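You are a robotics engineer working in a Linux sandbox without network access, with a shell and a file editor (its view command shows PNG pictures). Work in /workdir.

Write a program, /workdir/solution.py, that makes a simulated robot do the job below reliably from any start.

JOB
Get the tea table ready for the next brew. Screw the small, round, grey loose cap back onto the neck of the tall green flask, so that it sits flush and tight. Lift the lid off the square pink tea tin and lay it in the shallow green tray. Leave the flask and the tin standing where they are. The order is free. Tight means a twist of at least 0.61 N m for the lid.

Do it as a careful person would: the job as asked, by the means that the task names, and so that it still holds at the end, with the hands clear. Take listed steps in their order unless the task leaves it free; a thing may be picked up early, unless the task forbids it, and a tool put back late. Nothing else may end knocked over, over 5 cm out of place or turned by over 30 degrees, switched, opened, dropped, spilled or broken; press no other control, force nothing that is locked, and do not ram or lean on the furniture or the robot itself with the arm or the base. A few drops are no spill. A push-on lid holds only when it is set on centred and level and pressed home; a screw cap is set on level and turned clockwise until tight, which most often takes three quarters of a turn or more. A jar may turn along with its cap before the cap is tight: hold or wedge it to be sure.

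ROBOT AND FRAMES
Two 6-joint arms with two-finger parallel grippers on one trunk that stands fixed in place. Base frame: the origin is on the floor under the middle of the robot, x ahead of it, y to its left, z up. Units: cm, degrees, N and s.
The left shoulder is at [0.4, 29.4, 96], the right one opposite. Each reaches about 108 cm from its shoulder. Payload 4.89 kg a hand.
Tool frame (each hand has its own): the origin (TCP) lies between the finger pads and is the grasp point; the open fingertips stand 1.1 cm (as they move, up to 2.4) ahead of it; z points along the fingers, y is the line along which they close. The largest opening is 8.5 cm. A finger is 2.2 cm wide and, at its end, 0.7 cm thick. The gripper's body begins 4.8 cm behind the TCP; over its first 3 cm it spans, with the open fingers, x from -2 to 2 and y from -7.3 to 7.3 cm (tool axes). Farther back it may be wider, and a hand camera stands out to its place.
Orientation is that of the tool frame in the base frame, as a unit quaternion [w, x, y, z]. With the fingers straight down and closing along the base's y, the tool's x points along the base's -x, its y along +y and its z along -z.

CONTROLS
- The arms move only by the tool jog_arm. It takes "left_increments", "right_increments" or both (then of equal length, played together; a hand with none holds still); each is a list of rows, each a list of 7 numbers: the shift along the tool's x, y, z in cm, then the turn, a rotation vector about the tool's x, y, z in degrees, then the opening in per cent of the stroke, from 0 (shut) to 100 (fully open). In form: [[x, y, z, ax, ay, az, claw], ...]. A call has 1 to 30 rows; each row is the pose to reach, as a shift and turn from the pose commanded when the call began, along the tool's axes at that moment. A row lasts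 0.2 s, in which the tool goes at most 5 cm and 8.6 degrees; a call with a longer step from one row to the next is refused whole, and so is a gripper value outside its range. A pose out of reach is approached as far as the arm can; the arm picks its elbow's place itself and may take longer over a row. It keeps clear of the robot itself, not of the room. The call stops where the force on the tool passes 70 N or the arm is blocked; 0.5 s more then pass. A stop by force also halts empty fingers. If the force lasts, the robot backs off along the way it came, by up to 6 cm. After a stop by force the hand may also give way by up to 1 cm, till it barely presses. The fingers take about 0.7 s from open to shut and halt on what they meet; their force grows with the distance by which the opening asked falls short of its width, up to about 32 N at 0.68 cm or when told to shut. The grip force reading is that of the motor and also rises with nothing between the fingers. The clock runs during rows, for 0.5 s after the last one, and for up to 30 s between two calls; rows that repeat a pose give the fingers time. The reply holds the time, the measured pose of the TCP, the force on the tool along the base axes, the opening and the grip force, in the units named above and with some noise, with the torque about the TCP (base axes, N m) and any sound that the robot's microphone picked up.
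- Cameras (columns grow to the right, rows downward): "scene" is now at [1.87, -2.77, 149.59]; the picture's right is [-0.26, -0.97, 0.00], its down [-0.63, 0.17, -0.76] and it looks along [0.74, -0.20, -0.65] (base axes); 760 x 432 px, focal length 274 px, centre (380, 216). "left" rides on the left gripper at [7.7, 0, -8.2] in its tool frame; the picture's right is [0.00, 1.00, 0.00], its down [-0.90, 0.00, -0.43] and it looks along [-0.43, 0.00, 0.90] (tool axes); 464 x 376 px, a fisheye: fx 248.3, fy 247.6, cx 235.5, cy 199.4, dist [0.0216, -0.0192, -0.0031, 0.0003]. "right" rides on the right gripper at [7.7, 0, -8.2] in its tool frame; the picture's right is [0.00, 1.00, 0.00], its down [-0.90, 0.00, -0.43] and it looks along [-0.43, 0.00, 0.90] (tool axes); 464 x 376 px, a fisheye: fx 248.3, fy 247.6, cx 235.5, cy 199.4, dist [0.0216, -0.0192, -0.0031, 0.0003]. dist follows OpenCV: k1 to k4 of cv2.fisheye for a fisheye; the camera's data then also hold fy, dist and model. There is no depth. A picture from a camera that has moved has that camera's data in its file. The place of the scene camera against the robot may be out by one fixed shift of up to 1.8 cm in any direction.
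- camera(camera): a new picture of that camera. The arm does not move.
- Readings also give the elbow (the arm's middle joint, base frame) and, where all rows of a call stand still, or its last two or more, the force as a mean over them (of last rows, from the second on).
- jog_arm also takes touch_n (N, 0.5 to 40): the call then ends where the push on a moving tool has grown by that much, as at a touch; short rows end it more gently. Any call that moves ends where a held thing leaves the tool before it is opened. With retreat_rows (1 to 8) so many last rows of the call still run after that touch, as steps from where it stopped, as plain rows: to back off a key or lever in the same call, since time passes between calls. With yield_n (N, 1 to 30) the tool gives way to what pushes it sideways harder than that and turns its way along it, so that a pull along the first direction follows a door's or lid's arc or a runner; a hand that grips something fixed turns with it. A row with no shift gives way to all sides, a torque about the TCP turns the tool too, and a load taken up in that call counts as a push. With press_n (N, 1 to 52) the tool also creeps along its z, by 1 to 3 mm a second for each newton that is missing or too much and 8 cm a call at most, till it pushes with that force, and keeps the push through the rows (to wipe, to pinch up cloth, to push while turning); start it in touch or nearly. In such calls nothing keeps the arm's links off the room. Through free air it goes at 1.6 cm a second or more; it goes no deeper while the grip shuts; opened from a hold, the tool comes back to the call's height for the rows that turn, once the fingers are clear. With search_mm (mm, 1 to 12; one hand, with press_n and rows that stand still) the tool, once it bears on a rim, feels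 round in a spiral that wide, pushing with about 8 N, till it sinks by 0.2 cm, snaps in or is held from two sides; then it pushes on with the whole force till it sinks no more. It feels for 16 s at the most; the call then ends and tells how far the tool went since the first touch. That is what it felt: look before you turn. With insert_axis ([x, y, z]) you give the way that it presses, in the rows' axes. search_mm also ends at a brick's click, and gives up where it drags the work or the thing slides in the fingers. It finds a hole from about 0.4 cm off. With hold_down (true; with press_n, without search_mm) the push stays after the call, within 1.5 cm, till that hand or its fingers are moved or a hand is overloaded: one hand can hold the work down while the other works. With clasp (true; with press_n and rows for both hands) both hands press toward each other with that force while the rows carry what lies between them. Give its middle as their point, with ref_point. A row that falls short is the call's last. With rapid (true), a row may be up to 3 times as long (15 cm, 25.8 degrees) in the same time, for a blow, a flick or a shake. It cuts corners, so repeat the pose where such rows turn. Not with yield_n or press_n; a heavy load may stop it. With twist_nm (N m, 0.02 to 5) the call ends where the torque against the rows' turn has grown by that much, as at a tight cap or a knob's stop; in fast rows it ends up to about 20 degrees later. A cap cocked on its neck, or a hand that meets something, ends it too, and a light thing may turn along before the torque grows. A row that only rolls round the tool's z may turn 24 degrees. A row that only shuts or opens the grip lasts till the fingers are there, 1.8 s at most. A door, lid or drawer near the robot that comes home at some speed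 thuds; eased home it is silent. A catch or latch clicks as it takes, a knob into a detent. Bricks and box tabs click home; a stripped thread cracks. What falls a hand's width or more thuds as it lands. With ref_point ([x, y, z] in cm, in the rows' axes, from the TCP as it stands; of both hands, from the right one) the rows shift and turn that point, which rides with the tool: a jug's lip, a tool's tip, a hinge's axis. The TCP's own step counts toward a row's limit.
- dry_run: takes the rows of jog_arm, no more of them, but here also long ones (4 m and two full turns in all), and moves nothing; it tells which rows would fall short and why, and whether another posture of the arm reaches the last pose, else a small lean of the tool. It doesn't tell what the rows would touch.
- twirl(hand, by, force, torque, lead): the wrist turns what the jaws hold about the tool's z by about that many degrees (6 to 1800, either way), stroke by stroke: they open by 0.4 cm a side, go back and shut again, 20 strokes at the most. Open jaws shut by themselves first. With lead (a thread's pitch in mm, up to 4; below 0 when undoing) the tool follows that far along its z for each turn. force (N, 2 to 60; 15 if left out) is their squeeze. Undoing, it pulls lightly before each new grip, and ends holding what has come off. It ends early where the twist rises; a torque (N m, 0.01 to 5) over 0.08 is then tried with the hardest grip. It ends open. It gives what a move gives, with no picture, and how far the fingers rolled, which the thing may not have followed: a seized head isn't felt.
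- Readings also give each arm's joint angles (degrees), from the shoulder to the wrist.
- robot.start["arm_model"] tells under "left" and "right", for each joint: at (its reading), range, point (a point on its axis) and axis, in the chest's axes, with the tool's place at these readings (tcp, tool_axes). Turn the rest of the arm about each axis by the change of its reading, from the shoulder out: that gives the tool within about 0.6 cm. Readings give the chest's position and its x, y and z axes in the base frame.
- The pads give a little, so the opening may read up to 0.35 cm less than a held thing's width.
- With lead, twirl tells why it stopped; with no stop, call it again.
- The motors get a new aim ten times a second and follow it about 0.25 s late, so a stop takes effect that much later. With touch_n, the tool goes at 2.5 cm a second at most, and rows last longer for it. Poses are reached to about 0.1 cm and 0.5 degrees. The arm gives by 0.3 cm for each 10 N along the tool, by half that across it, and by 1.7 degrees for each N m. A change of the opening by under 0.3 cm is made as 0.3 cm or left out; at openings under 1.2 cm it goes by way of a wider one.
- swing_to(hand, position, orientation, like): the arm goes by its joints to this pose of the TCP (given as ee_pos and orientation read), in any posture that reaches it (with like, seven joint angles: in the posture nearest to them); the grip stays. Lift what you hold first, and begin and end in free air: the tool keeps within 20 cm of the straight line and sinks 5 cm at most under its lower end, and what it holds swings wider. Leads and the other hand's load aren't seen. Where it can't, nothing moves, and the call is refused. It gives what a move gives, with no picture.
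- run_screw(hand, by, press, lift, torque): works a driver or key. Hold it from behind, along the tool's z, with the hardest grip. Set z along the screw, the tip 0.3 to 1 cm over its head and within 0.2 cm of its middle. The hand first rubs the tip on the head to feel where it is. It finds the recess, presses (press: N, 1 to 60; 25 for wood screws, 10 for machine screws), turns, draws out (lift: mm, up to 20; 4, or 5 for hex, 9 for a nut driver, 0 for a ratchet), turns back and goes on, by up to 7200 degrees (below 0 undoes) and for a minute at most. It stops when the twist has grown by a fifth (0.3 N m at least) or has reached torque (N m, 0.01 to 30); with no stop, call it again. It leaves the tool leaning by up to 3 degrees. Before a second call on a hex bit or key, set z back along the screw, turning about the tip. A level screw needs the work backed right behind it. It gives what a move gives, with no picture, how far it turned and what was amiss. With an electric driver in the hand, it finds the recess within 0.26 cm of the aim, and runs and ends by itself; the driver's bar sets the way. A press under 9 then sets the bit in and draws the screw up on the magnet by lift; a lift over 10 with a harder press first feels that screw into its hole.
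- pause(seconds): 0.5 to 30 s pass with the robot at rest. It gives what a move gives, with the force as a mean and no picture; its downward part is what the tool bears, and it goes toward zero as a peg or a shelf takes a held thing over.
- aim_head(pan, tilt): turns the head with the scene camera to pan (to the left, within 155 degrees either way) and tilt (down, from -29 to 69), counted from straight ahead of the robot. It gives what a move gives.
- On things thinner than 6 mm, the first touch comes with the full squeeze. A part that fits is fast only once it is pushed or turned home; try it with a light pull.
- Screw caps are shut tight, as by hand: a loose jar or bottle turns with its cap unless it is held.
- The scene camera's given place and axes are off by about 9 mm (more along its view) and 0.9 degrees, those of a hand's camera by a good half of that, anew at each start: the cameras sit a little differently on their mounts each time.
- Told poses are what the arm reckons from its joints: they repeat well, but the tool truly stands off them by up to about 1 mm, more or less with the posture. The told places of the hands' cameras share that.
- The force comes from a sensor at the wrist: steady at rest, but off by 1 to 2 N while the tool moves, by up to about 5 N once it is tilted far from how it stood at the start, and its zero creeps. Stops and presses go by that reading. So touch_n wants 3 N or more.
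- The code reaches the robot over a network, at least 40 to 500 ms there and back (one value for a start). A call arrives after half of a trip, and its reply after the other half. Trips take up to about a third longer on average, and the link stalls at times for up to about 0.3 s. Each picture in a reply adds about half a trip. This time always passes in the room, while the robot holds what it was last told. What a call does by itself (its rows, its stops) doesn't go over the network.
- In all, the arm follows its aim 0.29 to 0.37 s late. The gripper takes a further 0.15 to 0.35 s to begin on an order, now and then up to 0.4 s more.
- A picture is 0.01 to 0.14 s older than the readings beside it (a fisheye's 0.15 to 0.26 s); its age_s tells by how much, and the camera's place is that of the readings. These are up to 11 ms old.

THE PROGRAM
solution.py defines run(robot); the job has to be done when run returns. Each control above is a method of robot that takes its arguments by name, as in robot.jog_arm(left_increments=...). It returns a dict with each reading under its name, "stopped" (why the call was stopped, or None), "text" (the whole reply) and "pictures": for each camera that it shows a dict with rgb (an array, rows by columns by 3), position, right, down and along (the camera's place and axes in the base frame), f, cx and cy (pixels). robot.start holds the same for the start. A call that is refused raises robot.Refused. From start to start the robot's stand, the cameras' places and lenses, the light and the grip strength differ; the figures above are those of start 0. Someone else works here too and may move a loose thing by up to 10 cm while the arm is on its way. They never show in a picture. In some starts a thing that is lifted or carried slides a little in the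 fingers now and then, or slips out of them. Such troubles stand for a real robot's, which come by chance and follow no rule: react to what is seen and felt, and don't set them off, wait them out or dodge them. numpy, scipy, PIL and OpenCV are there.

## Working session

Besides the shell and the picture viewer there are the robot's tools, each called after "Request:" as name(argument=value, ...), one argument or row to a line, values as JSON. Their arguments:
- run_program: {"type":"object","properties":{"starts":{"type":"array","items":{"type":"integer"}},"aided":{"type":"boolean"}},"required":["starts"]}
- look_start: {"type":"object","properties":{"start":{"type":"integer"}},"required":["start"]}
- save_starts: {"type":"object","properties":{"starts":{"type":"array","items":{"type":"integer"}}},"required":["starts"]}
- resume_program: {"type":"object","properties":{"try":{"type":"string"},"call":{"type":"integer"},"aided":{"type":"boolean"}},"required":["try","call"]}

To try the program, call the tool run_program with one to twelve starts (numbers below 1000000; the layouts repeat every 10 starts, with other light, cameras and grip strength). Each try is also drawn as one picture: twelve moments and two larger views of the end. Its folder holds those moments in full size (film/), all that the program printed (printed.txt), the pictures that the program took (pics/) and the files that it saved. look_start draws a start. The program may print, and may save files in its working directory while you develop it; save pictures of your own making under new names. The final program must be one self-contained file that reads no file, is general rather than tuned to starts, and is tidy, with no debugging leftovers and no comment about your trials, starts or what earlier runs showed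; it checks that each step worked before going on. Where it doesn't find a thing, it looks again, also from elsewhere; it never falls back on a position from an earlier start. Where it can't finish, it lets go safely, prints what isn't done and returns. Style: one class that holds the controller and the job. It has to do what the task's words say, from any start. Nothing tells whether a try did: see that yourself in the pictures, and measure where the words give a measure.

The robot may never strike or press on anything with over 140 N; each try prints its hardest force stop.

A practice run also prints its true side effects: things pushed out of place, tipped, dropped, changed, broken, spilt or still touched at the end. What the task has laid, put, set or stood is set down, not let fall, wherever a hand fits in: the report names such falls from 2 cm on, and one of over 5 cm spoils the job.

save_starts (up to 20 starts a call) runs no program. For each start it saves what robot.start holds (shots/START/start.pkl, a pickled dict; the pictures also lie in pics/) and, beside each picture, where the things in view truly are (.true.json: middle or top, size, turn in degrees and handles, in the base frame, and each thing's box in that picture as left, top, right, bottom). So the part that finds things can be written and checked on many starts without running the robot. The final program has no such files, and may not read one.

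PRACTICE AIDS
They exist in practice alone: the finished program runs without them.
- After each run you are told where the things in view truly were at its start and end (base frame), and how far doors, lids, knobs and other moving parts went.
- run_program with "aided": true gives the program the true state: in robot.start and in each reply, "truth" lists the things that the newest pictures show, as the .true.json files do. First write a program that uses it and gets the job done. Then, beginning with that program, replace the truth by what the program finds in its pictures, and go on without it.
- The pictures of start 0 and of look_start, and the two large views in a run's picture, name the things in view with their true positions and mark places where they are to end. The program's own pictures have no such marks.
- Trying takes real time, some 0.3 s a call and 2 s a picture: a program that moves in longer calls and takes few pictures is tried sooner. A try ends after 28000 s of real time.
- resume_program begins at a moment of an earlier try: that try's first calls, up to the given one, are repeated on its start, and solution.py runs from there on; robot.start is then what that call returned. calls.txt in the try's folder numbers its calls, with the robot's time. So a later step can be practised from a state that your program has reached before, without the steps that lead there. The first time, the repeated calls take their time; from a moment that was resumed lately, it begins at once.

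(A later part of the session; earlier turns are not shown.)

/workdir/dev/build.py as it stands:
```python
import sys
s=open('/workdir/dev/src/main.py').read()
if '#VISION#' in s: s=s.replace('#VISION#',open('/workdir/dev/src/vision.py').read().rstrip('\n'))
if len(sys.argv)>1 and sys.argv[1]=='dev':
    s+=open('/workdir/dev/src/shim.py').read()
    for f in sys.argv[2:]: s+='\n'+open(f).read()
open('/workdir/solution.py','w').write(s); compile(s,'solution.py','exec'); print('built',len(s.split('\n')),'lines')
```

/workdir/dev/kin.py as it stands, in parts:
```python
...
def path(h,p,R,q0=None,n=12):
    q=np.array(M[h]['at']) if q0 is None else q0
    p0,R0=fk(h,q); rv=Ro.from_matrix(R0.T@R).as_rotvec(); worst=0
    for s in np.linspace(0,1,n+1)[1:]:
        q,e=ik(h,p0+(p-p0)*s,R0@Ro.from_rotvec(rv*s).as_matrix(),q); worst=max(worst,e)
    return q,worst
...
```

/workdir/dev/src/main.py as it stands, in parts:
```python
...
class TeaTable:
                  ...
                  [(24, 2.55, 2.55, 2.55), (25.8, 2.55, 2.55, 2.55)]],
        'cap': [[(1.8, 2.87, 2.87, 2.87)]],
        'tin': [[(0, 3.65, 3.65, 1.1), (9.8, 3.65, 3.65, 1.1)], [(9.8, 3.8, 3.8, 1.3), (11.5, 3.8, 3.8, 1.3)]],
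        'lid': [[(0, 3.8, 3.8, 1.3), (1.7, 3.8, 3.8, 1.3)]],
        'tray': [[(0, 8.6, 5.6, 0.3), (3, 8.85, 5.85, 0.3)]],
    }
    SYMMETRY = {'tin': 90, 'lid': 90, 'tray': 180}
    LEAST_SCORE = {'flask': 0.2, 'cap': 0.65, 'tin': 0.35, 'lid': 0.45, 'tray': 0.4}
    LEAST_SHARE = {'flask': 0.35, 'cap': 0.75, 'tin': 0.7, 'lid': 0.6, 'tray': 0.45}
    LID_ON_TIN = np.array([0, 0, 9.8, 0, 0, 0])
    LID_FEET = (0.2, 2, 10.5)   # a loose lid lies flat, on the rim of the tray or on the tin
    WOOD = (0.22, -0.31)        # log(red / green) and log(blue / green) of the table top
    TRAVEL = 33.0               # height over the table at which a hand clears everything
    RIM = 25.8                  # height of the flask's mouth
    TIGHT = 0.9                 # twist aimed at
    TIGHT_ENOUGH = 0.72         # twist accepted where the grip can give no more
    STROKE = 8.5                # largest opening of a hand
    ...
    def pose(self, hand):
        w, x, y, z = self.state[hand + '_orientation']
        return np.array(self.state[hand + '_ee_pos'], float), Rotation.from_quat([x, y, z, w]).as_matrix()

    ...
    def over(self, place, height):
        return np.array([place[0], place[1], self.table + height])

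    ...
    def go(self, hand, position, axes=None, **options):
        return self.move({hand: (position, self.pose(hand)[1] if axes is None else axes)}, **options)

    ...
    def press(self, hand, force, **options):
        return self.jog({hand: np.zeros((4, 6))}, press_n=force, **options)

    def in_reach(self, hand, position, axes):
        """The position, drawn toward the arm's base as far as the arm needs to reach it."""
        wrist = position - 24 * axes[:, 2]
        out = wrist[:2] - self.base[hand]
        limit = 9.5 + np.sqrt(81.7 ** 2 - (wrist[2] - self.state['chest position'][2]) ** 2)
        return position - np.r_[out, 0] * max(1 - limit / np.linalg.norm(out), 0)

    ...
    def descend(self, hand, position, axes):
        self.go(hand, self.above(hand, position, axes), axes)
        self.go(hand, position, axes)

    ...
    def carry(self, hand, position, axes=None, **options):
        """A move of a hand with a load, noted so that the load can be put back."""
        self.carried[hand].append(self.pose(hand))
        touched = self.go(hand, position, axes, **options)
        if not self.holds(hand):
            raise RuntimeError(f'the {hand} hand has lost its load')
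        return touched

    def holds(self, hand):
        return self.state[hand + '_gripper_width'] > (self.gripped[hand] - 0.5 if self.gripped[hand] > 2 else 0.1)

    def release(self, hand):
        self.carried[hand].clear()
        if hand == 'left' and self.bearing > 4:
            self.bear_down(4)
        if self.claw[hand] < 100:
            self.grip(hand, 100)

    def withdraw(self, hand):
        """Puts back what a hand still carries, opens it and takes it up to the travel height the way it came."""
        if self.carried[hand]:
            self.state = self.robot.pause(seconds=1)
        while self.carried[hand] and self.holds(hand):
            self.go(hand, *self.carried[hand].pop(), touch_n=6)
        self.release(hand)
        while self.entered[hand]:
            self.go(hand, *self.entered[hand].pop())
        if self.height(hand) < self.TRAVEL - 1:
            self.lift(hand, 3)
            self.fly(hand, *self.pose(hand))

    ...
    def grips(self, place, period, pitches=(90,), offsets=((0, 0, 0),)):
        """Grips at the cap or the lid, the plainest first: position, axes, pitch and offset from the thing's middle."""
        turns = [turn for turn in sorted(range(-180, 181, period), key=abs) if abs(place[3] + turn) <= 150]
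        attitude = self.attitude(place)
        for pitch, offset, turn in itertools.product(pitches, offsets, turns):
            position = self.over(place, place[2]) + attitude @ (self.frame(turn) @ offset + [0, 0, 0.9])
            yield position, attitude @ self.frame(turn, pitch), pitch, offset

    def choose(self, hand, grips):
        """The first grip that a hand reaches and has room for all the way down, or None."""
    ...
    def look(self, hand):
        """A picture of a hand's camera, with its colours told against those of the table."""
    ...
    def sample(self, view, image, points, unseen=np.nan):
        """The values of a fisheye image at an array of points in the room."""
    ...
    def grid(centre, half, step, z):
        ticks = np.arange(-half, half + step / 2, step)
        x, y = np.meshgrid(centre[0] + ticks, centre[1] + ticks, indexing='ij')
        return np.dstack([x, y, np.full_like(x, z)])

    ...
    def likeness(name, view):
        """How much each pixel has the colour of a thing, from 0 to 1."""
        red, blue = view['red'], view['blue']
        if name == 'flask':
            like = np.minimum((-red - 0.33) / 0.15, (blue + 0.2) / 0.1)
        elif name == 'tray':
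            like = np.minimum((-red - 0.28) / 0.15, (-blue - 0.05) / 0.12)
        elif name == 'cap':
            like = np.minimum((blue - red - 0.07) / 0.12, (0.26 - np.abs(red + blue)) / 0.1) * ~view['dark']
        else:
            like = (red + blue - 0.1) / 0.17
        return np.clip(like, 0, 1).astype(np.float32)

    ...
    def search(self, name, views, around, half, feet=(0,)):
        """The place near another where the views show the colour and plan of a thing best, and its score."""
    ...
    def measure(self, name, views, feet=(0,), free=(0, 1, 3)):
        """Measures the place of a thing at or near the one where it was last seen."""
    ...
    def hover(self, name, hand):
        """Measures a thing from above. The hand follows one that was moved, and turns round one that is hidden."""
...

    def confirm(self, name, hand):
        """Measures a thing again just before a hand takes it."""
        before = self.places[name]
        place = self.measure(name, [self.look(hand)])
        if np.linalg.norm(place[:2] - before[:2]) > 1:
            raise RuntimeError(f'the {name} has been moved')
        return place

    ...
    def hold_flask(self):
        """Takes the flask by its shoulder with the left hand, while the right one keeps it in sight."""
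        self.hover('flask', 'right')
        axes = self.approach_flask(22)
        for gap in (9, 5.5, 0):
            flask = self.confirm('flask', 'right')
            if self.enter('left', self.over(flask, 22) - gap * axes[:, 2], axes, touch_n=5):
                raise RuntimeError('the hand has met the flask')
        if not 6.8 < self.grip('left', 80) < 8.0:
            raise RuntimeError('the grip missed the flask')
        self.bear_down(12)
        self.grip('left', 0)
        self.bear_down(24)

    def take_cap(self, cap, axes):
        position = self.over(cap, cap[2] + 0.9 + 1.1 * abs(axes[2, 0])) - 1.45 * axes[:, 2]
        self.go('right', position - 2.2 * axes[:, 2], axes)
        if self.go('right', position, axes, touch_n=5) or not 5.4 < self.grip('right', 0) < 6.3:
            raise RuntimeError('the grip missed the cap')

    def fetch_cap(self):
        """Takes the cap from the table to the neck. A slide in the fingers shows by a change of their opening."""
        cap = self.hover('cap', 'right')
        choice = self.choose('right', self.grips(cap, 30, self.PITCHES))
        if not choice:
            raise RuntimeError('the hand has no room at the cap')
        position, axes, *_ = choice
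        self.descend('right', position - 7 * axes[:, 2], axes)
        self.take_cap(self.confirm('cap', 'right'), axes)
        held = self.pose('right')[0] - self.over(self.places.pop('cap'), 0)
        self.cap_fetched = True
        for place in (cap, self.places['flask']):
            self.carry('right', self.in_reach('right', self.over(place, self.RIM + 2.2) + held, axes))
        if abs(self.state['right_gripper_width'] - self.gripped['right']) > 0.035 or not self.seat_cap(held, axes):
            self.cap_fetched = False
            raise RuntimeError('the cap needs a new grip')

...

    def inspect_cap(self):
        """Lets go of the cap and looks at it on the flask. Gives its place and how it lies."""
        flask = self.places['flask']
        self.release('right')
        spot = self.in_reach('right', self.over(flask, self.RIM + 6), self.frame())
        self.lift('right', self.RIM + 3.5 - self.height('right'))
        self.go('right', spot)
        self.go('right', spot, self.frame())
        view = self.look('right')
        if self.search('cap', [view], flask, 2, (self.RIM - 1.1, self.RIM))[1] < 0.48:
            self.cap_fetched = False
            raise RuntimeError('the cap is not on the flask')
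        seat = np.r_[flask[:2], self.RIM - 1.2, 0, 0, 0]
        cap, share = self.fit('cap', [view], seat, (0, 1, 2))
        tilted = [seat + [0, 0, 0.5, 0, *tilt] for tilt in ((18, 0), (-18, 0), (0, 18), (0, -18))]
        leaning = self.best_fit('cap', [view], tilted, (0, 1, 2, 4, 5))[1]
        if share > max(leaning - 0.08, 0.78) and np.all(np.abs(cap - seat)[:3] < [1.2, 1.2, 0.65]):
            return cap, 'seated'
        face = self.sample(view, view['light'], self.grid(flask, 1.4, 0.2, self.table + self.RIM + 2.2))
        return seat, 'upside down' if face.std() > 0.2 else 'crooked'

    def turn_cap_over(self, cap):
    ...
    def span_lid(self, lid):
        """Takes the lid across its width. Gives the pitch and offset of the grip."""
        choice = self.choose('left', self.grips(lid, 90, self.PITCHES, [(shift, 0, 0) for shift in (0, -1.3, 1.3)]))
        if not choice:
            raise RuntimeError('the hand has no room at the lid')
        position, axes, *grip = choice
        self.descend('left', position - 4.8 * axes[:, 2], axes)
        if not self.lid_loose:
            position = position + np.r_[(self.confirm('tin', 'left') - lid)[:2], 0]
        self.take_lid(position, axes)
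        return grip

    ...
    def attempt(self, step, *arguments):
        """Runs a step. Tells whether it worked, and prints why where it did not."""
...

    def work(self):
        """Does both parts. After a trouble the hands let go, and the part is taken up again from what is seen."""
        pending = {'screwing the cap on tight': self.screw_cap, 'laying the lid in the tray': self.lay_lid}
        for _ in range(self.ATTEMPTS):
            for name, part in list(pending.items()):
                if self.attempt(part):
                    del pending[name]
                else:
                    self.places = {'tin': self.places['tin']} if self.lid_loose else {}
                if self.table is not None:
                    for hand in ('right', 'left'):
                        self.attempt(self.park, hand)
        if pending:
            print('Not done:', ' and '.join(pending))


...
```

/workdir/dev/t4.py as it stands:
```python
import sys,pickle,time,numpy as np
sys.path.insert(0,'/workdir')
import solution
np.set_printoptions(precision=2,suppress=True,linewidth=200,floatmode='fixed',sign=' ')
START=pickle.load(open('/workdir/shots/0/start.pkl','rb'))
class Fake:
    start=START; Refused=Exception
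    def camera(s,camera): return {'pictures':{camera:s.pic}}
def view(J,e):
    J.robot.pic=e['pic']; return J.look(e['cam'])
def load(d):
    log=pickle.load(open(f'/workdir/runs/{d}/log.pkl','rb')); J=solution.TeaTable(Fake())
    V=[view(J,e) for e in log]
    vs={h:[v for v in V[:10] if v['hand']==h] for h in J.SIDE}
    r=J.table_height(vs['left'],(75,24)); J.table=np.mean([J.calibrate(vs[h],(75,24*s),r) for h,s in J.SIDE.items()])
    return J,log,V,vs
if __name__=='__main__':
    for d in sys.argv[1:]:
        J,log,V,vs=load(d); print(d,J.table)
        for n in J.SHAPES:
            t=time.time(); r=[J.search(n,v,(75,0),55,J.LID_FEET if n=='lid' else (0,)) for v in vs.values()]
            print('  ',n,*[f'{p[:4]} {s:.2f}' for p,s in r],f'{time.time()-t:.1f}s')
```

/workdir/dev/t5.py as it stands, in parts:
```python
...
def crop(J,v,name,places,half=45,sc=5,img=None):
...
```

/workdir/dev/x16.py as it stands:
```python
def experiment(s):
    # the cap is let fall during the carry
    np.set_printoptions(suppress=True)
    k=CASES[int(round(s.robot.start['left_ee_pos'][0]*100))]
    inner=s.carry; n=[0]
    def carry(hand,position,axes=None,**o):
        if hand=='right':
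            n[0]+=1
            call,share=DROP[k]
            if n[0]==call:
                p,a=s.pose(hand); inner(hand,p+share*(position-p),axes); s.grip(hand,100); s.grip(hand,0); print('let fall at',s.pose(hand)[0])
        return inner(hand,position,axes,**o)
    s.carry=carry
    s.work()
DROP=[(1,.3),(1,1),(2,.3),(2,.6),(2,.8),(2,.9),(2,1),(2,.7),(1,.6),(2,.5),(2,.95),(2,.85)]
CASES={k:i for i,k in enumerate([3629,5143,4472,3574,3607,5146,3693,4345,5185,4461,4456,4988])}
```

View /workdir/z1.png

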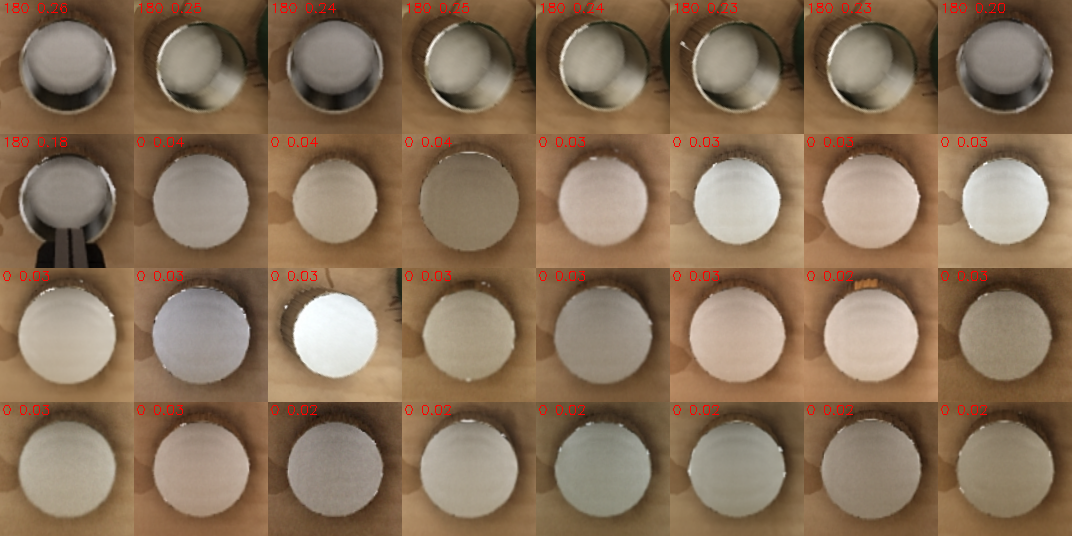

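```bash
cd /workdir; for k in 1 3 4 7; do echo == $k; grep -E "search \['cap'" runs/041_start$k/trace.txt | sed -E "s/ +search \['cap'(, [0-9]+)?\] /\1 /; s/, 0.0, 0.0, 0.0\]//" | tr '\n' ' ' | cut -c1-1500; echo; grep -E "TRUE \('lid', \(5" runs/041_start$k/trace.txt | head -3; done
```

```text
== 1
, 55 [[93.0, 29.0, 0.0, 0.55] , 55 [[75.0, -25.0, 0.0, 0.99] , 14 [[75.0, -25.0, 0.0, 1.0] , 14 [[75.13, -25.08, 0.0, 0.98] , 55 [[70.0, 10.5, 0.0, 0.61] , 55 [[75.5, -27.0, 0.0, 0.85] , 2 [[71.5, -8.1, 25.8, 0.14] , 55 [[92.0, 2.5, 0.0, 0.59] , 55 [[75.5, -27.0, 0.0, 0.9] , 14 [[75.5, -27.0, 0.0, 0.96] , 14 [[75.53, -26.88, 0.0, 0.88] , 55 [[70.5, 10.5, 0.0, 0.57] , 55 [[75.0, -27.0, 0.0, 0.55] , 55 [[93.0, 29.0, 0.0, 0.55] , 55 [[75.5, -27.0, 0.0, 0.88] , 14 [[75.5, -27.0, 0.0, 0.97] , 14 [[75.46, -26.95, 0.0, 0.87] , 55 [[70.0, 10.5, 0.0, 0.57] , 55 [[75.5, -27.0, 0.0, 0.79] , 14 [[76.0, -27.0, 0.0, 0.96] , 14 [[76.03, -27.12, 0.0, 0.84] , 55 [[92.0, 2.5, 0.0, 0.6] , 55 [[76.0, -27.0, 0.0, 0.88] , 14 [[76.0, -27.0, 0.0, 0.98] , 14 [[76.19, -27.16, 0.0, 0.82] , 55 [[70.0, 10.5, 0.0, 0.58] , 55 [[76.0, -27.5, 0.0, 0.51] 

      TRUE ('lid', (5.8, 5.8, 1.8)) (75.4, -26.8, 80.9, 22.0, 180)
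      TRUE ('lid', (5.8, 5.8, 1.8)) (75.3, -26.9, 80.9, 26.0, 180)
      TRUE ('lid', (5.8, 5.8, 1.8)) (75.9, -27.0, 80.9, 26.0, 180)
== 3
, 55 [[75.0, 5.5, 0.0, 0.61] , 55 [[80.0, -30.0, 0.0, 0.89] , 14 [[80.0, -30.0, 0.0, 1.0] , 14 [[79.94, -29.93, 0.0, 0.99] , 55 [[75.0, 5.5, 0.0, 0.64] , 55 [[87.5, -41.5, 0.0, 0.79] , 2 [[76.87, -12.87, 25.8, 0.12] , 55 [[75.5, 5.5, 0.0, 0.56] , 55 [[97.5, 23.5, 0.0, 0.5] , 55 [[75.0, 5.5, 0.0, 0.52] , 55 [[87.5, -41.5, 0.0, 0.76] , 14 [[88.0, -41.5, 0.0, 0.97] , 14 [[87.8, -41.56, 0.0, 0.97] , 2 [[75.13, -14.82, 24.7, 0.89] , 2 [[74.63, -14.82, 24.7, 0.84] , 2 [[74.63, -14.82, 24.7, 0.84] 

      TRUE ('lid', (5.8, 5.8, 1.8)) (87.9, -41.6, 80.9, 105.0, 0)
      TRUE ('lid', (5.8, 5.8, 1.8)) (75.2, -14.9, 105.5, 105.0, 0)
      TRUE ('lid', (5.8, 5.8, 1.8)) (75.1, -14.7, 105.3, -165.0, 0)
== 4
, 55 [[93.0, 29.0, 0.0, 0.54] , 55 [[75.0, -25.0, 0.0, 0.95] , 14 [[75.0, -25.0, 0.0, 1.0] , 14 [[74.96, -25.12, 0.0, 0.98] , 55 [[69.5, 10.5, 0.0, 0.63] , 55 [[80.5, -12.0, 0.0, 0.65] , 2 [[71.8, -8.07, 25.8, 0.1] , 55 [[80.5, -11.5, 0.0, 0.63] , 55 [[92.5, 27.5, 0.0, 0.52] , 55 [[70.0, 10.5, 0.0, 0.62] , 55 [[92.0, 27.5, 0.0, 0.35] , 55 [[70.0, 10.5, 0.0, 0.58] , 55 [[92.5, 27.5, 0.0, 0.52] , 55 [[70.0, 10.5, 0.0, 0.63] , 55 [[80.5, -12.0, 0.0, 0.64] , 55 [[91.5, 2.0, 0.0, 0.58] , 55 [[92.5, 27.5, 0.0, 0.52] , 55 [[70.0, 10.5, 0.0, 0.62] , 55 [[80.5, -12.5, 0.0, 0.38] 

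      TRUE ('lid', (5.8, 5.8, 1.8)) (80.7, -11.7, 80.9, -82.0, 180)
== 7
, 55 [[93.0, 29.5, 0.0, 0.56] , 55 [[75.0, -25.0, 0.0, 0.99] , 14 [[75.0, -25.0, 0.0, 0.99] , 14 [[74.98, -24.81, 0.0, 0.99] , 55 [[70.0, 11.0, 0.0, 0.6] , 55 [[71.0, -19.5, 0.0, 0.89] , 2 [[67.85, -11.78, 24.7, 0.07] , 55 [[91.5, 2.5, 0.0, 0.59] , 55 [[71.0, -19.5, 0.0, 0.91] , 14 [[70.5, -19.5, 0.0, 0.95] , 14 [[71.0, -19.5, 0.0, 0.95] , 14 [[70.5, -20.0, 0.0, 0.93] , 14 [[71.0, -19.5, 0.0, 0.86] , 14 [[70.5, -19.5, 0.0, 0.94] , 55 [[92.5, 29.5, 0.0, 0.55] , 55 [[71.0, -19.5, 0.0, 0.89] , 14 [[70.5, -19.5, 0.0, 0.95] , 14 [[70.94, -19.57, 0.0, 0.87] , 55 [[93.0, 29.0, 0.0, 0.56] , 55 [[70.5, -19.5, 0.0, 0.92] , 14 [[70.5, -19.5, 0.0, 0.95] , 14 [[70.5, -19.5, 0.0, 0.96] , 14 [[70.71, -19.47, 0.0, 0.88] , 55 [[70.0, 11.0, 0.0, 0.6] , 55 [[70.5, -19.5, 0.0, 0.9] , 14 [[70.5, -19.5, 0.0, 0.96] , 14 [[70.61, -19.45, 0.0, 0.9] , 55 [[91.5, 2.5, 0.0, 0.59] , 55 [[70.5, -19.5, 0.0, 0.91] , 14 [[70.0, -19.5, 0.0, 0.95] , 14 [[70.39, -19.55, 0.0, 0.88] , 55 [[92.5, 29.5, 0.0, 0.56] , 55 [[70.0, -19.5, 0.0, 0.88] , 14 [[70.0, -19.5, 0.0, 0.99] , 14 [[70.25, -19.49, 0.0, 0.88] 

      TRUE ('lid', (5.8, 5.8, 1.8)) (70.9, -19.7, 80.9, 40.0, 180)
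      TRUE ('lid', (5.8, 5.8, 1.8)) (70.7, -19.6, 80.9, 34.0, 180)
      TRUE ('lid', (5.8, 5.8, 1.8)) (70.5, -19.7, 80.9, 35.0, 180)
```

```bash
cd /workdir; for k in 1 3 7 8; do echo == $k; grep -A2 -E "search \['cap', 14" runs/041_start$k/trace.txt | grep -E "search|fit" | sed -E "s/ +search \['cap', 14\] \[\[[^]]*\], ([0-9.]+)\]/| s\1/; s/ +fit \['cap'\] \[\[([-0-9.]+), ([-0-9.]+),[^]]*\], ([0-9.]+)\]/ (\1,\2)\3/" | tr -d '\n' | cut -c1-1200; echo; done
cat > dev/t31.py <<'E'
import sys,pickle,glob,numpy as np,cv2
sys.path.insert(0,'/workdir/dev'); import t4, solution
from t4 import load
T=solution.TeaTable; plain=T.likeness
def masked(name,view):
    like=plain(name,view)
    if name=='cap':
        hidden=cv2.dilate((plain('flask',view)>0.5).astype(np.uint8),np.ones((3,3)))>0
        like=np.where(hidden,np.nan,like).astype(np.float32)
    return like
for d in sys.argv[1:]:
    J,log,V,vs=load(d)
    sv=[(e,v) for e,v in zip(log,V) if 'survey' in e['stack']]
    cap=None; caps={}
    for e in log:
        for t in e['truth'] or []:
            if t['name']=='lid' and t['size'][0]<6: cap=t['centre']
        caps[e['n']]=cap
    for i in range(0,min(len(sv),60),10):
        grp=sv[i:i+10]; c=caps[grp[-1][0]['n']]; out=f'{d} {i//10} cap{c}'
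        for f in (plain,masked):
            T.likeness=staticmethod(f); tr=[];bs=[]
            for h in J.SIDE:
                views=[v for e,v in grp if v['hand']==h]
                tr.append(J.search('cap',views,c,1)[1]); p,s=J.search('cap',views,(75,0),55)
                bs.append(s if np.linalg.norm(p[:2]-c[:2])>2 else 0)
            out+=f' | true {max(tr):.2f} false {max(bs):.2f}'
        print(out)
E
python dev/t31.py 041_start4 041_start1 041_start3
```

```text
== 1
| s1.0 (75.13,-25.08)1.0 (75.13,-25.08)1.0| s0.98 (75.08,-25.05)1.0 (75.08,-25.05)1.0| s0.96 (75.53,-26.88)0.78 (75.53,-26.88)0.78| s0.88 (75.54,-26.76)1.0 (75.54,-26.76)1.0| s0.97 (75.46,-26.95)0.79 (75.46,-26.95)0.79| s0.87 (75.43,-26.89)1.0 (75.43,-26.89)1.0| s0.96 (76.03,-27.12)0.81 (76.03,-27.12)0.81| s0.84 (75.99,-27.09)0.7 (75.99,-27.09)0.7| s0.98 (76.19,-27.16)0.97 (76.19,-27.16)0.97| s0.82 (76.05,-27.08)1.0 (76.05,-27.08)1.0

== 3
| s1.0 (79.94,-29.93)1.0 (79.94,-29.93)1.0| s0.99 (79.94,-29.87)1.0 (79.94,-29.87)1.0| s0.97 (87.8,-41.56)1.0 (87.8,-41.56)1.0| s0.97 (87.81,-41.54)1.0 (87.81,-41.54)1.0

== 7
| s0.99 (74.98,-24.81)1.0 (74.98,-24.81)1.0| s0.99 (74.96,-24.83)1.0 (74.96,-24.83)1.0| s0.95 (70.56,-19.47)0.64 (70.56,-19.47)0.64| s0.95 (71.0,-19.48)0.74 (71.0,-19.48)0.74| s0.93 (70.7,-19.95)0.74 (70.69,-19.96)0.71| s0.86 (71.08,-19.57)0.55 (71.08,-19.57)0.55| s0.94 (70.93,-19.55)0.71 (70.55,-19.6)0.67| s0.95 (70.94,-19.57)0.75 (70.94,-19.57)0.75| s0.87 (70.86,-19.63)0.85 (70.86,-19.63)0.85| s0.95 (70.71,-19.57)0.71 (70.71,-19.57)0.71| s0.96 (70.71,-19.47)0.81 (70.71,-19.47)0.81| s0.88 (70.61,-19.53)0.92 (70.61,-19.53)0.92| s0.96 (70.61,-19.45)0.82 (70.61,-19.45)0.82| s0.9 (70.44,-19.54)0.97 (70.44,-19.54)0.97| s0.95 (70.39,-19.55)0.84 (70.39,-19.55)0.84| s0.88 (70.36,-19.57)0.97 (70.36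,-19.57)0.97| s0.99 (70.25,-19.49)0.99 (70.25,-19.49)0.99| s0.88 (70.24,-19.57)0.96 (70.24,-19.57)0.96

== 8
| s1.0 (79.88,-25.06)1.0 (79.88,-25.06)1.0| s0.99 (79.83,-25.05)1.0 (79.83,-25.05)1.0| s1.0 (79.94,-25.16)1.0 (79.94,-25.16)1.0| s0.99 (79.9,-25.13)1.0 (79.9,-25.13)1.0| s1.0 (79.85,-24.98)1.0 (79.85,-24.98)1.0| s0.99 (79.83,-24.96)1.0 (79.83,-24.96)1.0

041_start4 0 cap[75.0, -25.0, 80.9] | true 0.95 false 0.54 | true 0.95 false 0.54
041_start4 1 cap[75.0, -25.0, 80.9] | true 0.01 false 0.65 | true 0.00 false 0.66
041_start4 2 cap[80.7, -11.7, 80.9] | true 0.63 false 0.52 | true 0.82 false 0.00
041_start4 3 cap[80.7, -11.7, 80.9] | true 0.53 false 0.62 | true 0.55 false 0.62
041_start4 4 cap[80.7, -11.7, 80.9] | true 0.46 false 0.58 | true 0.63 false 0.58
041_start4 5 cap[80.7, -11.7, 80.9] | true 0.63 false 0.63 | true 0.65 false 0.63
041_start1 0 cap[75.0, -25.0, 80.9] | true 0.99 false 0.55 | true 0.99 false 0.55
041_start1 1 cap[75.4, -26.8, 80.9] | true 0.86 false 0.61 | true 0.86 false 0.61
041_start1 2 cap[75.4, -26.8, 80.9] | true 0.91 false 0.59 | true 0.91 false 0.59
041_start1 3 cap[75.3, -26.9, 80.9] | true 0.54 false 0.57 | true 0.54 false 0.57
041_start1 4 cap[75.3, -26.9, 80.9] | true 0.89 false 0.55 | true 0.89 false 0.55
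041_start1 5 cap[75.9, -27.0, 80.9] | true 0.80 false 0.57 | true 0.80 false 0.57
041_start3 0 cap[80.0, -30.0, 80.9] | true 0.89 false 0.61 | true 0.89 false 0.61
041_start3 1 cap[87.9, -41.6, 80.9] | true 0.80 false 0.64 | true 0.80 false 0.64
041_start3 2 cap[87.9, -41.6, 80.9] | true 0.49 false 0.56 | true 0.49 false 0.56
041_start3 3 cap[87.9, -41.6, 80.9] | true 0.76 false 0.52 | true 0.76 false 0.52
```

```bash
cd /workdir; python - <<'E'
s=open('dev/t31.py').read()
s=s.replace("for d in sys.argv[1:]:","""def masked2(name,view):
    like=plain(name,view)
    if name=='cap':
        like=np.where((plain('flask',view)>0.3)|view['dark'],np.nan,like).astype(np.float32)
    return like
for d in sys.argv[1:]:""").replace("(plain,masked)","(plain,masked2)").replace("min(len(sv),60)","min(len(sv),80)")
s=s.replace("                bs.append(s if np.linalg.norm(p[:2]-c[:2])>2 else 0)","                bs.append((round(s,2),p[:2].tolist()) if np.linalg.norm(p[:2]-c[:2])>2 else (0,0))").replace("false {max(bs):.2f}","false {max(bs,key=lambda b:b[0])[0]:.2f} {max(bs,key=lambda b:b[0])[1]}")
s=s.replace("    for i in range(0,","    if d=='041_start4': caps={n:([80.7,-11.7,80.9] if n>30 else c) for n,c in caps.items()}\n    for i in range(0,")
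open('dev/t31.py','w').write(s)
E
python dev/t31.py 041_start4 041_start1 041_start3 041_start8 | sed 's/041_//'
```

```text
start4 0 cap[75.0, -25.0, 80.9] | true 0.95 false 0.54 [93.0, 29.0] | true 0.95 false 0.56 [91.0, 2.0]
start4 1 cap[80.7, -11.7, 80.9] | true 0.64 false 0.63 [69.5, 10.5] | true 0.71 false 0.63 [69.5, 10.5]
start4 2 cap[80.7, -11.7, 80.9] | true 0.63 false 0.52 [92.5, 27.5] | true 0.80 false 0.00 0
start4 3 cap[80.7, -11.7, 80.9] | true 0.53 false 0.62 [70.0, 10.5] | true 0.55 false 0.63 [70.0, 10.5]
start4 4 cap[80.7, -11.7, 80.9] | true 0.46 false 0.58 [70.0, 10.5] | true 0.60 false 0.58 [70.0, 10.5]
start4 5 cap[80.7, -11.7, 80.9] | true 0.63 false 0.63 [70.0, 10.5] | true 0.70 false 0.62 [70.0, 10.5]
start4 6 cap[80.7, -11.7, 80.9] | true 0.58 false 0.58 [91.5, 2.0] | true 0.79 false 0.00 0
start4 7 cap[80.7, -11.7, 80.9] | true 0.46 false 0.62 [70.0, 10.5] | true 0.50 false 0.62 [70.0, 10.5]
start1 0 cap[75.0, -25.0, 80.9] | true 0.99 false 0.55 [93.0, 29.0] | true 0.99 false 0.57 [91.5, 2.5]
start1 1 cap[75.4, -26.8, 80.9] | true 0.86 false 0.61 [70.0, 10.5] | true 0.91 false 0.61 [70.0, 10.5]
start1 2 cap[75.4, -26.8, 80.9] | true 0.91 false 0.59 [92.0, 2.5] | true 0.94 false 0.56 [91.5, 2.0]
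start1 3 cap[75.3, -26.9, 80.9] | true 0.54 false 0.57 [70.5, 10.5] | true 0.73 false 0.62 [70.5, 10.5]
start1 4 cap[75.3, -26.9, 80.9] | true 0.89 false 0.55 [93.0, 29.0] | true 0.93 false 0.57 [91.5, 2.5]
start1 5 cap[75.9, -27.0, 80.9] | true 0.80 false 0.57 [70.0, 10.5] | true 0.84 false 0.57 [91.5, 3.0]
start1 6 cap[75.9, -27.0, 80.9] | true 0.89 false 0.60 [92.0, 2.5] | true 0.91 false 0.56 [91.5, 2.0]
start1 7 cap[76.0, -27.3, 80.9] | true 0.52 false 0.58 [70.0, 10.5] | true 0.72 false 0.63 [70.5, 10.5]
start3 0 cap[80.0, -30.0, 80.9] | true 0.89 false 0.61 [75.0, 5.5] | true 0.89 false 0.63 [75.0, 5.5]
start3 1 cap[87.9, -41.6, 80.9] | true 0.80 false 0.64 [75.0, 5.5] | true 0.80 false 0.64 [75.0, 5.5]
start3 2 cap[87.9, -41.6, 80.9] | true 0.49 false 0.56 [75.5, 5.5] | true 0.71 false 0.55 [96.5, -2.5]
start3 3 cap[87.9, -41.6, 80.9] | true 0.76 false 0.52 [75.0, 5.5] | true 0.76 false 0.62 [75.0, 5.5]
start8 0 cap[80.0, -25.0, 80.9] | true 0.94 false 0.57 [98.0, 29.0] | true 0.94 false 0.57 [98.0, 29.0]
start8 1 cap[80.1, -25.1, 80.9] | true 0.87 false 0.56 [75.0, 10.5] | true 0.87 false 0.56 [75.0, 10.5]
start8 2 cap[80.1, -25.1, 80.9] | true 0.98 false 0.58 [75.0, 10.5] | true 0.98 false 0.58 [75.0, 10.5]
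start8 3 cap[80.0, -24.9, 80.9] | true 0.87 false 0.56 [75.0, 10.5] | true 0.87 false 0.56 [75.0, 10.5]
```

```bash
cd /workdir; python - <<'E'
p='dev/src/main.py'; s=open(p).read()
def rep(old,new):
    global s
    assert s.count(old)==1, old
    s=s.replace(old,new)
rep("'flask': 0.35, 'cap': 0.75,","'flask': 0.35, 'cap': 0.6,")
rep('''        """How much each pixel has the colour of a thing, from 0 to 1."""
''','''        """How much each pixel has the colour of a thing, from 0 to 1; nan where a finger or the flask may hide it."""
''')
rep("""            like = np.minimum((blue - red - 0.07) / 0.12, (0.26 - np.abs(red + blue)) / 0.1) * ~view['dark']
""","""            like = np.minimum((blue - red - 0.07) / 0.12, (0.26 - np.abs(red + blue)) / 0.1)
            like[view['dark'] | (red < -0.375) & (blue > -0.17)] = np.nan
""")
rep('''    def confirm(self, name, hand):
        """Measures a thing again just before a hand takes it."""
        before = self.places[name]
        place = self.measure(name, [self.look(hand)])
''','''    def confirm(self, name, view):
        """Measures a thing again just before a hand takes it."""
        before = self.places[name]
        place = self.measure(name, [view])
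''')
rep("self.confirm('flask', 'right')","self.confirm('flask', self.look('right'))")
rep("self.confirm('tin', 'left')","self.confirm('tin', self.look('left'))")
a=s.index("    def fetch_cap(self):"); b=s.index("    def inspect_cap(self):")
s=s[:a]+'''    def shading(self, view, place, height):
        """How unevenly the middle of the cap is lit: its top is plain, while its inside lies partly in shadow."""
        return self.sample(view, view['light'], self.grid(place, 1.4, 0.2, self.table + height)).std()

    def fetch_cap(self):
        """Takes the cap from the table to the neck. A slide in the fingers shows by a change of their opening."""
        choice = self.choose('right', self.grips(self.hover('cap', 'right'), 30, self.PITCHES))
        if not choice:
            raise RuntimeError('the hand has no room at the cap')
        position, axes, *_ = choice
        self.descend('right', position - 7 * axes[:, 2], axes)
        view = self.look('right')
        cap = self.confirm('cap', view)
        upright = self.shading(view, cap, 1.8) < 0.1
        self.take_cap(cap, axes)
        held = self.pose('right')[0] - self.over(self.places.pop('cap'), 0)
        self.cap_fetched = True
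        for place in (cap, self.places['flask']):
            self.carry('right', self.in_reach('right', self.over(place, self.RIM + 2.2) + held, axes))
        slid = upright and abs(self.state['right_gripper_width'] - self.gripped['right']) > 0.035
        if slid or not self.seat_cap(self.over(self.places['flask'], self.RIM) + held, axes, upright):
            self.cap_fetched = False
            raise RuntimeError('the cap needs a new grip')

    def seat_cap(self, mouth, axes, upright):
        """Lowers the cap till the flask bears it, and tells whether it does. An upright one has to sink over the neck."""
        self.carry('right', mouth + [0, 0, 1.2], axes)
        touched = self.carry('right', mouth - [0, 0, 3], stride=0.3, touch_n=4)
        if not touched or not upright:
            return touched
        if self.pose('right')[0][2] > mouth[2] - 0.6:
            self.press('right', 8, search_mm=6)
        return self.pose('right')[0][2] < mouth[2] - 0.6

'''+s[b:]
rep('''"""Lowers the cap till the flask bears it, and tells whether it does. An upright one has to sink over the neck."""''','''"""Lowers the cap onto the flask, and tells whether that worked. An upright cap has to sink over the neck."""''')
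rep("""        face = self.sample(view, view['light'], self.grid(flask, 1.4, 0.2, self.table + self.RIM + 2.2))
        return seat, 'upside down' if face.std() > 0.2 else 'crooked'
""","""        return seat, 'upside down' if self.shading(view, flask, self.RIM + 2.2) > 0.2 else 'crooked'
""")
rep('''    def withdraw(self, hand):
        """Puts back what a hand still carries, opens it and takes it up to the travel height the way it came."""
        if self.carried[hand]:
            self.state = self.robot.pause(seconds=1)
        while self.carried[hand] and self.holds(hand):
            self.go(hand, *self.carried[hand].pop(), touch_n=6)
        self.release(hand)
''','''    def put_back(self, hand):
        """Takes a load back the way it came, and lowers it where it was taken till it touches."""
        self.state = self.robot.pause(seconds=1)
        source = self.carried[hand][0][0]
        while self.carried[hand] and self.holds(hand):
            position, axes = self.carried[hand].pop()
            self.go(hand, np.r_[position[:2], max(position[2], source[2] + 3)], axes)
        if self.holds(hand):
            self.go(hand, source, touch_n=6)

    def withdraw(self, hand):
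        """Puts back what a hand still carries, opens it and takes it up to the travel height the way it came."""
        if self.carried[hand]:
            self.put_back(hand)
        self.release(hand)
''')
rep("""                if self.table is not None:
                    for hand in ('right', 'left'):
                        self.attempt(self.park, hand)
""","""                if self.table is not None:
                    self.clear_hands()
""")
rep('''    def work(self):
''','''    def clear_hands(self):
        """Parks both hands. One that meets a trouble on its way sets out again from where it is."""
        for hand in ('right', 'left'):
            for _ in range(3):
                if self.attempt(self.park, hand):
                    break

    def work(self):
''')
open(p,'w').write(s)
E
awk 'length>120' dev/src/main.py; cat dev/t20.py; python dev/build.py; cd dev; python t20.py caps.pkl caps2.pkl 2>&1 | tail -30 | cut -c1-200
```

```text
from t5 import *
import collections
D=sum([pickle.load(open(f,'rb')) for f in sys.argv[1:]],[]); J=solution.TeaTable(Fake()); C=collections.Counter(); rng=np.random.default_rng(0); E=[]
for n in ('release','lift','go'): setattr(J,n,lambda *a,**k:None)
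J.height=lambda h:0
for d in D:
    J.table=d['table']; J.mount=d['mount']; v=view(J,d)
    if v['right'][1]<.95: continue
    J.places['flask']=np.r_[np.array(d['flask'][:2])+rng.normal(0,.15,2),0,0,0,0]
    c,lie=J.inspect_cap(); k='flat' if d['tilt']<3 else 'inv' if d['tilt']>90 else 'tilt'
    C[k,lie]+=1
    if k=='flat': E.append(np.r_[c[:2]-d['cap'][:2],c[2]+80.9-d['cap'][2]])
    if (k,lie) not in (('flat','seated'),('inv','upside down'),('tilt','crooked')): print(d['run'],d['n'],c,d['cap'],lie)
print(C); print(np.percentile(E,[0,5,50,95,100],axis=0))
built 847 lines
030_start28 47 [75.25 -9.91 24.60  0.00  0.00  0.00] [73.7, -11.3, 105.7] upside down
Counter({('flat', 'seated'): 159, ('inv', 'upside down'): 9, ('tilt', 'crooked'): 6, ('tilt', 'upside down'): 1})
[[-0.34 -0.10 -0.17]
 [-0.23 -0.06 -0.10]
 [-0.06  0.02  0.10]
 [ 0.08  0.20  0.30]
 [ 0.11  0.24  0.39]]
```

```bash
cd /workdir; python dev/build.py dev dev/x16.py
```

```text
built 917 lines
```

Request:
run_program(
  starts=[1,4,5,7,9,10,11],
  aided=true,
)

```text
start 1: the program ran to its end; ended at 472 s after 243 calls; force stops 0; side effects: none; picture: runs/042_start1/film.png
truly, at the start (base frame, cm): tea flask middle [70.0, -10.0, 92.9], turned 0.0 degrees; tea tin middle [72.0, 10.0, 85.6], turned 0.0 degrees; lid middle [72.0, 10.0, 90.7], turned 0.0 degrees; kit tray middle [68.0, 27.0, 81.5], turned 0.0 degrees
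truly, at the end (base frame, cm): tea flask middle [70.0, -10.2, 92.9], turned 0.0 degrees; tea tin middle [72.0, 9.9, 85.6], turned 0.0 degrees; lid middle [70.0, -10.2, 105.3], turned 98.0 degrees; lid middle [68.1, 26.9, 81.3], turned -90.0 degrees; kit tray middle [68.0, 27.0, 81.5], turned 0.0 degrees
truly, parts that move: kettle lid turns from 0 (shut) to 82 (open) degrees: -0 at the start, -0 to -0 on the way, -0 at the end; first aid drawer slides from 0 (shut) to 312 (open) mm: 0 at the start, 0 to 0 on the way, 0 at the end; kettle switch turns from 0 (shut) to 14 (open) degrees: 0 at the start, 0 to 0 on the way, 0 at the end; tea drawer slides from 0 (shut) to 312 (open) mm: 0 at the start, 0 to 0 on the way, 0 at the end
let fall at [ 75.1  -25.2  110.39]
Trouble: the right hand has lost its load
The lid lies in the tray.
Trouble: the cap is not on the flask
The cap sits flush and stands a twist of 0.96 N m.

start 4: the program ran to its end; ended at 618 s after 300 calls; force stops 0; side effects: none; picture: runs/042_start4/film.png
truly, at the start (base frame, cm): tea flask middle [70.0, -10.0, 92.9], turned 0.0 degrees; tea tin middle [72.0, 10.0, 85.6], turned 0.0 degrees
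truly, at the end (base frame, cm): tea flask middle [70.0, -10.3, 92.9], turned 0.0 degrees; tea tin middle [72.0, 10.0, 85.6], turned 0.0 degrees; lid middle [70.0, -10.3, 105.3], turned -81.0 degrees; lid middle [67.9, 27.0, 81.3], turned -90.0 degrees; kit tray middle [68.0, 27.0, 81.5], turned 0.0 degrees
truly, parts that move: kettle lid turns from 0 (shut) to 82 (open) degrees: -0 at the start, -0 to -0 on the way, -0 at the end; first aid drawer slides from 0 (shut) to 312 (open) mm: 0 at the start, 0 to 0 on the way, 0 at the end; kettle switch turns from 0 (shut) to 14 (open) degrees: 0 at the start, 0 to 0 on the way, 0 at the end; tea drawer slides from 0 (shut) to 312 (open) mm: 0 at the start, 0 to 0 on the way, 0 at the end
let fall at [ 70.91 -13.19 110.2 ]
Trouble: the right hand has lost its load
The lid lies in the tray.
Trouble: the cap is not on the flask
The cap sits flush and stands a twist of 1.01 N m.

start 5: the program ran to its end; ended at 406 s after 246 calls; force stops 0; side effects: none; picture: runs/042_start5/film.png
truly, at the start (base frame, cm): tea flask middle [75.0, -10.0, 92.9], turned 0.0 degrees; tea tin middle [77.0, 10.0, 85.6], turned 0.0 degrees; lid middle [77.0, 10.0, 90.7], turned 0.0 degrees
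truly, at the end (base frame, cm): tea flask middle [75.0, -10.0, 92.9], turned 0.0 degrees; tea tin middle [77.1, 9.9, 85.6], turned 0.0 degrees; lid middle [73.1, 26.9, 81.3], turned -90.0 degrees; kit tray middle [73.0, 27.0, 81.5], turned 0.0 degrees
truly, parts that move: first aid drawer slides from 0 (shut) to 312 (open) mm: 0 at the start, 0 to 0 on the way, 0 at the end; kettle lid turns from 0 (shut) to 82 (open) degrees: -0 at the start, -0 to -0 on the way, -0 at the end; kettle switch turns from 0 (shut) to 14 (open) degrees: 0 at the start, 0 to 0 on the way, 0 at the end; tea drawer slides from 0 (shut) to 312 (open) mm: 0 at the start, 0 to 0 on the way, 0 at the end
let fall at [ 75.71 -11.6  110.49]
Trouble: the right hand has lost its load
The lid lies in the tray.
Trouble: the cap is not on the flask
Trouble: the cap is not to be found
Trouble: the cap is not to be found
Trouble: the cap is not to be found
Trouble: the cap is not to be found
Trouble: the cap is not to be found
Trouble: the cap is not to be found
Not done: screwing the cap on tight

start 7: the program ran to its end; ended at 440 s after 256 calls; force stops 0; side effects: none; picture: runs/042_start7/film.png
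truly, at the start (base frame, cm): tea flask middle [70.0, -10.0, 92.9], turned 0.0 degrees; tea tin middle [72.0, 10.0, 85.6], turned 0.0 degrees; lid middle [75.0, -25.0, 80.9], turned 0.0 degrees
truly, at the end (base frame, cm): tea flask middle [70.2, -9.9, 92.9], turned 0.0 degrees; tea tin middle [72.0, 10.1, 85.6], turned 0.0 degrees; lid middle [70.2, -9.9, 105.3], turned 18.0 degrees; lid middle [68.1, 26.9, 81.3], turned -90.0 degrees; kit tray middle [68.0, 27.0, 81.5], turned 0.0 degrees
truly, parts that move: kettle lid turns from 0 (shut) to 82 (open) degrees: -0 at the start, -0 to -0 on the way, -0 at the end; first aid drawer slides from 0 (shut) to 312 (open) mm: 0 at the start, 0 to 0 on the way, 0 at the end; kettle switch turns from 0 (shut) to 14 (open) degrees: 0 at the start, 0 to 0 on the way, 0 at the end; tea drawer slides from 0 (shut) to 312 (open) mm: 0 at the start, 0 to 0 on the way, 0 at the end
let fall at [ 71.58 -14.31 110.3 ]
Trouble: the right hand has lost its load
The lid lies in the tray.
Trouble: the cap is not on the flask
The cap sits flush and stands a twist of 1.07 N m.

start 9: the program ran to its end; ended at 406 s after 241 calls; force stops 0; side effects: none; picture: runs/042_start9/film.png
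truly, at the start (base frame, cm): tea flask middle [75.0, -15.0, 92.9], turned 0.0 degrees; tea tin middle [77.0, 5.0, 85.6], turned 0.0 degrees
truly, at the end (base frame, cm): tea flask middle [75.1, -15.0, 92.9], turned -1.0 degrees; tea tin middle [77.1, 5.1, 85.6], turned 0.0 degrees; lid middle [75.1, -15.0, 105.3], turned 80.0 degrees; lid middle [73.1, 22.1, 81.3], turned -91.0 degrees; kit tray middle [73.0, 22.0, 81.5], turned 0.0 degrees
truly, parts that move: kettle lid turns from 0 (shut) to 82 (open) degrees: -0 at the start, -0 to -0 on the way, -0 at the end; kettle switch turns from 0 (shut) to 14 (open) degrees: 0 at the start, 0 to 0 on the way, 0 at the end; first aid drawer slides from 0 (shut) to 312 (open) mm: 0 at the start, 0 to 0 on the way, 0 at the end; tea drawer slides from 0 (shut) to 312 (open) mm: 0 at the start, 0 to 0 on the way, 0 at the end
let fall at [ 77.62 -22.35 110.22]
Trouble: the right hand has lost its load
The lid lies in the tray.
Trouble: the cap is not on the flask
The cap sits flush and stands a twist of 0.92 N m.

start 10: the program ran to its end; ended at 363 s after 246 calls; force stops 0; side effects: none; picture: runs/042_start10/film.png
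truly, at the start (base frame, cm): tea flask middle [75.0, -15.0, 92.9], turned 0.0 degrees; tea tin middle [77.0, 5.0, 85.6], turned 0.0 degrees
truly, at the end (base frame, cm): tea flask middle [75.1, -15.0, 92.9], turned 0.0 degrees; tea tin middle [77.0, 5.2, 85.6], turned 0.0 degrees; lid middle [73.1, 22.1, 81.3], turned -90.0 degrees; kit tray middle [73.0, 22.0, 81.5], turned 0.0 degrees
truly, parts that move: kettle lid turns from 0 (shut) to 82 (open) degrees: -0 at the start, -0 to -0 on the way, -0 at the end; kettle switch turns from 0 (shut) to 14 (open) degrees: 0 at the start, 0 to 0 on the way, 0 at the end; first aid drawer slides from 0 (shut) to 312 (open) mm: 0 at the start, 0 to 0 on the way, 0 at the end; tea drawer slides from 0 (shut) to 312 (open) mm: 0 at the start, 0 to 0 on the way, 0 at the end
let fall at [ 75.36 -15.66 110.39]
Trouble: the right hand has lost its load
The lid lies in the tray.
Trouble: the cap is not on the flask
Trouble: the cap is not to be found
Trouble: the cap is not to be found
Trouble: the cap is not to be found
Trouble: the cap is not to be found
Trouble: the cap is not to be found
Trouble: the cap is not to be found
Not done: screwing the cap on tight

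start 11: the program ran to its end; ended at 383 s after 246 calls; force stops 0; side effects: none; picture: runs/042_start11/film.png
truly, at the start (base frame, cm): tea flask middle [70.0, -10.0, 92.9], turned 0.0 degrees; tea tin middle [72.0, 10.0, 85.6], turned 0.0 degrees; lid middle [72.0, 10.0, 90.7], turned 0.0 degrees
truly, at the end (base frame, cm): tea flask middle [70.1, -10.0, 92.9], turned 0.0 degrees; tea tin middle [72.0, 9.9, 85.6], turned 0.0 degrees; lid middle [68.0, 27.0, 81.3], turned -90.0 degrees; kit tray middle [68.0, 27.0, 81.5], turned 0.0 degrees
truly, parts that move: kettle lid turns from 0 (shut) to 82 (open) degrees: -0 at the start, -0 to -0 on the way, -0 at the end; first aid drawer slides from 0 (shut) to 312 (open) mm: 0 at the start, 0 to 0 on the way, 0 at the end; kettle switch turns from 0 (shut) to 14 (open) degrees: 0 at the start, 0 to 0 on the way, 0 at the end; tea drawer slides from 0 (shut) to 312 (open) mm: 0 at the start, 0 to 0 on the way, 0 at the end
let fall at [ 70.94 -12.19 110.19]
Trouble: the right hand has lost its load
The lid lies in the tray.
Trouble: the cap is not on the flask
Trouble: the cap is not to be found
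Trouble: the cap is not to be found
Trouble: the cap is not to be found
Trouble: the cap is not to be found
Trouble: the cap is not to be found
Trouble: the cap is not to be found
Not done: screwing the cap on tight
```

```bash
cd /workdir; for k in 5 10 11; do echo == $k; grep -E "TRUE \('lid', \(5|heard" runs/042_start$k/trace.txt | cut -c1-60,150-260 | head -5; done; python - <<'E'
from PIL import Image
ims=[Image.open(f'/workdir/runs/042_start{k}/film.png') for k in (5,10,11)]
o=Image.new('RGB',(1280,1200))
for i,m in enumerate(ims): o.paste(m.crop((0,600,1280,1000)),(0,400*i))
o.save('/workdir/z1.png')
E
```

```text
== 5
41 t68.6 grip<carry<fetch_cap<screw_cap<attempt<experiment  .27 F25.0 w7.43 g31.4) | heard: thud
89 t152.0 move<go<carry<carry<pull_lid<move_lid<lay_lid<atte31.2 j15.0 | heard: pop
      TRUE ('lid', (5.8, 5.8, 1.8)) (93.7, -36.8, 80.9, -22.
== 10
41 t62.1 grip<carry<fetch_cap<screw_cap<attempt<experiment  42 F25.5 w7.33 g36.0) | heard: thud
89 t137.8 move<go<carry<carry<pull_lid<move_lid<lay_lid<attej17.8 | heard: pop
      TRUE ('lid', (5.8, 5.8, 1.8)) (98.3, -36.7, 80.9, 13.0
== 11
41 t64.8 grip<carry<fetch_cap<screw_cap<attempt<experiment   F23.9 w7.44 g27.6) | heard: thud
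      TRUE ('lid', (5.8, 5.8, 1.8)) (95.0, -7.7, 82.9, 85.0,
89 t143.4 move<go<carry<carry<pull_lid<move_lid<lay_lid<atte1.2 j15.2 | heard: pop
```

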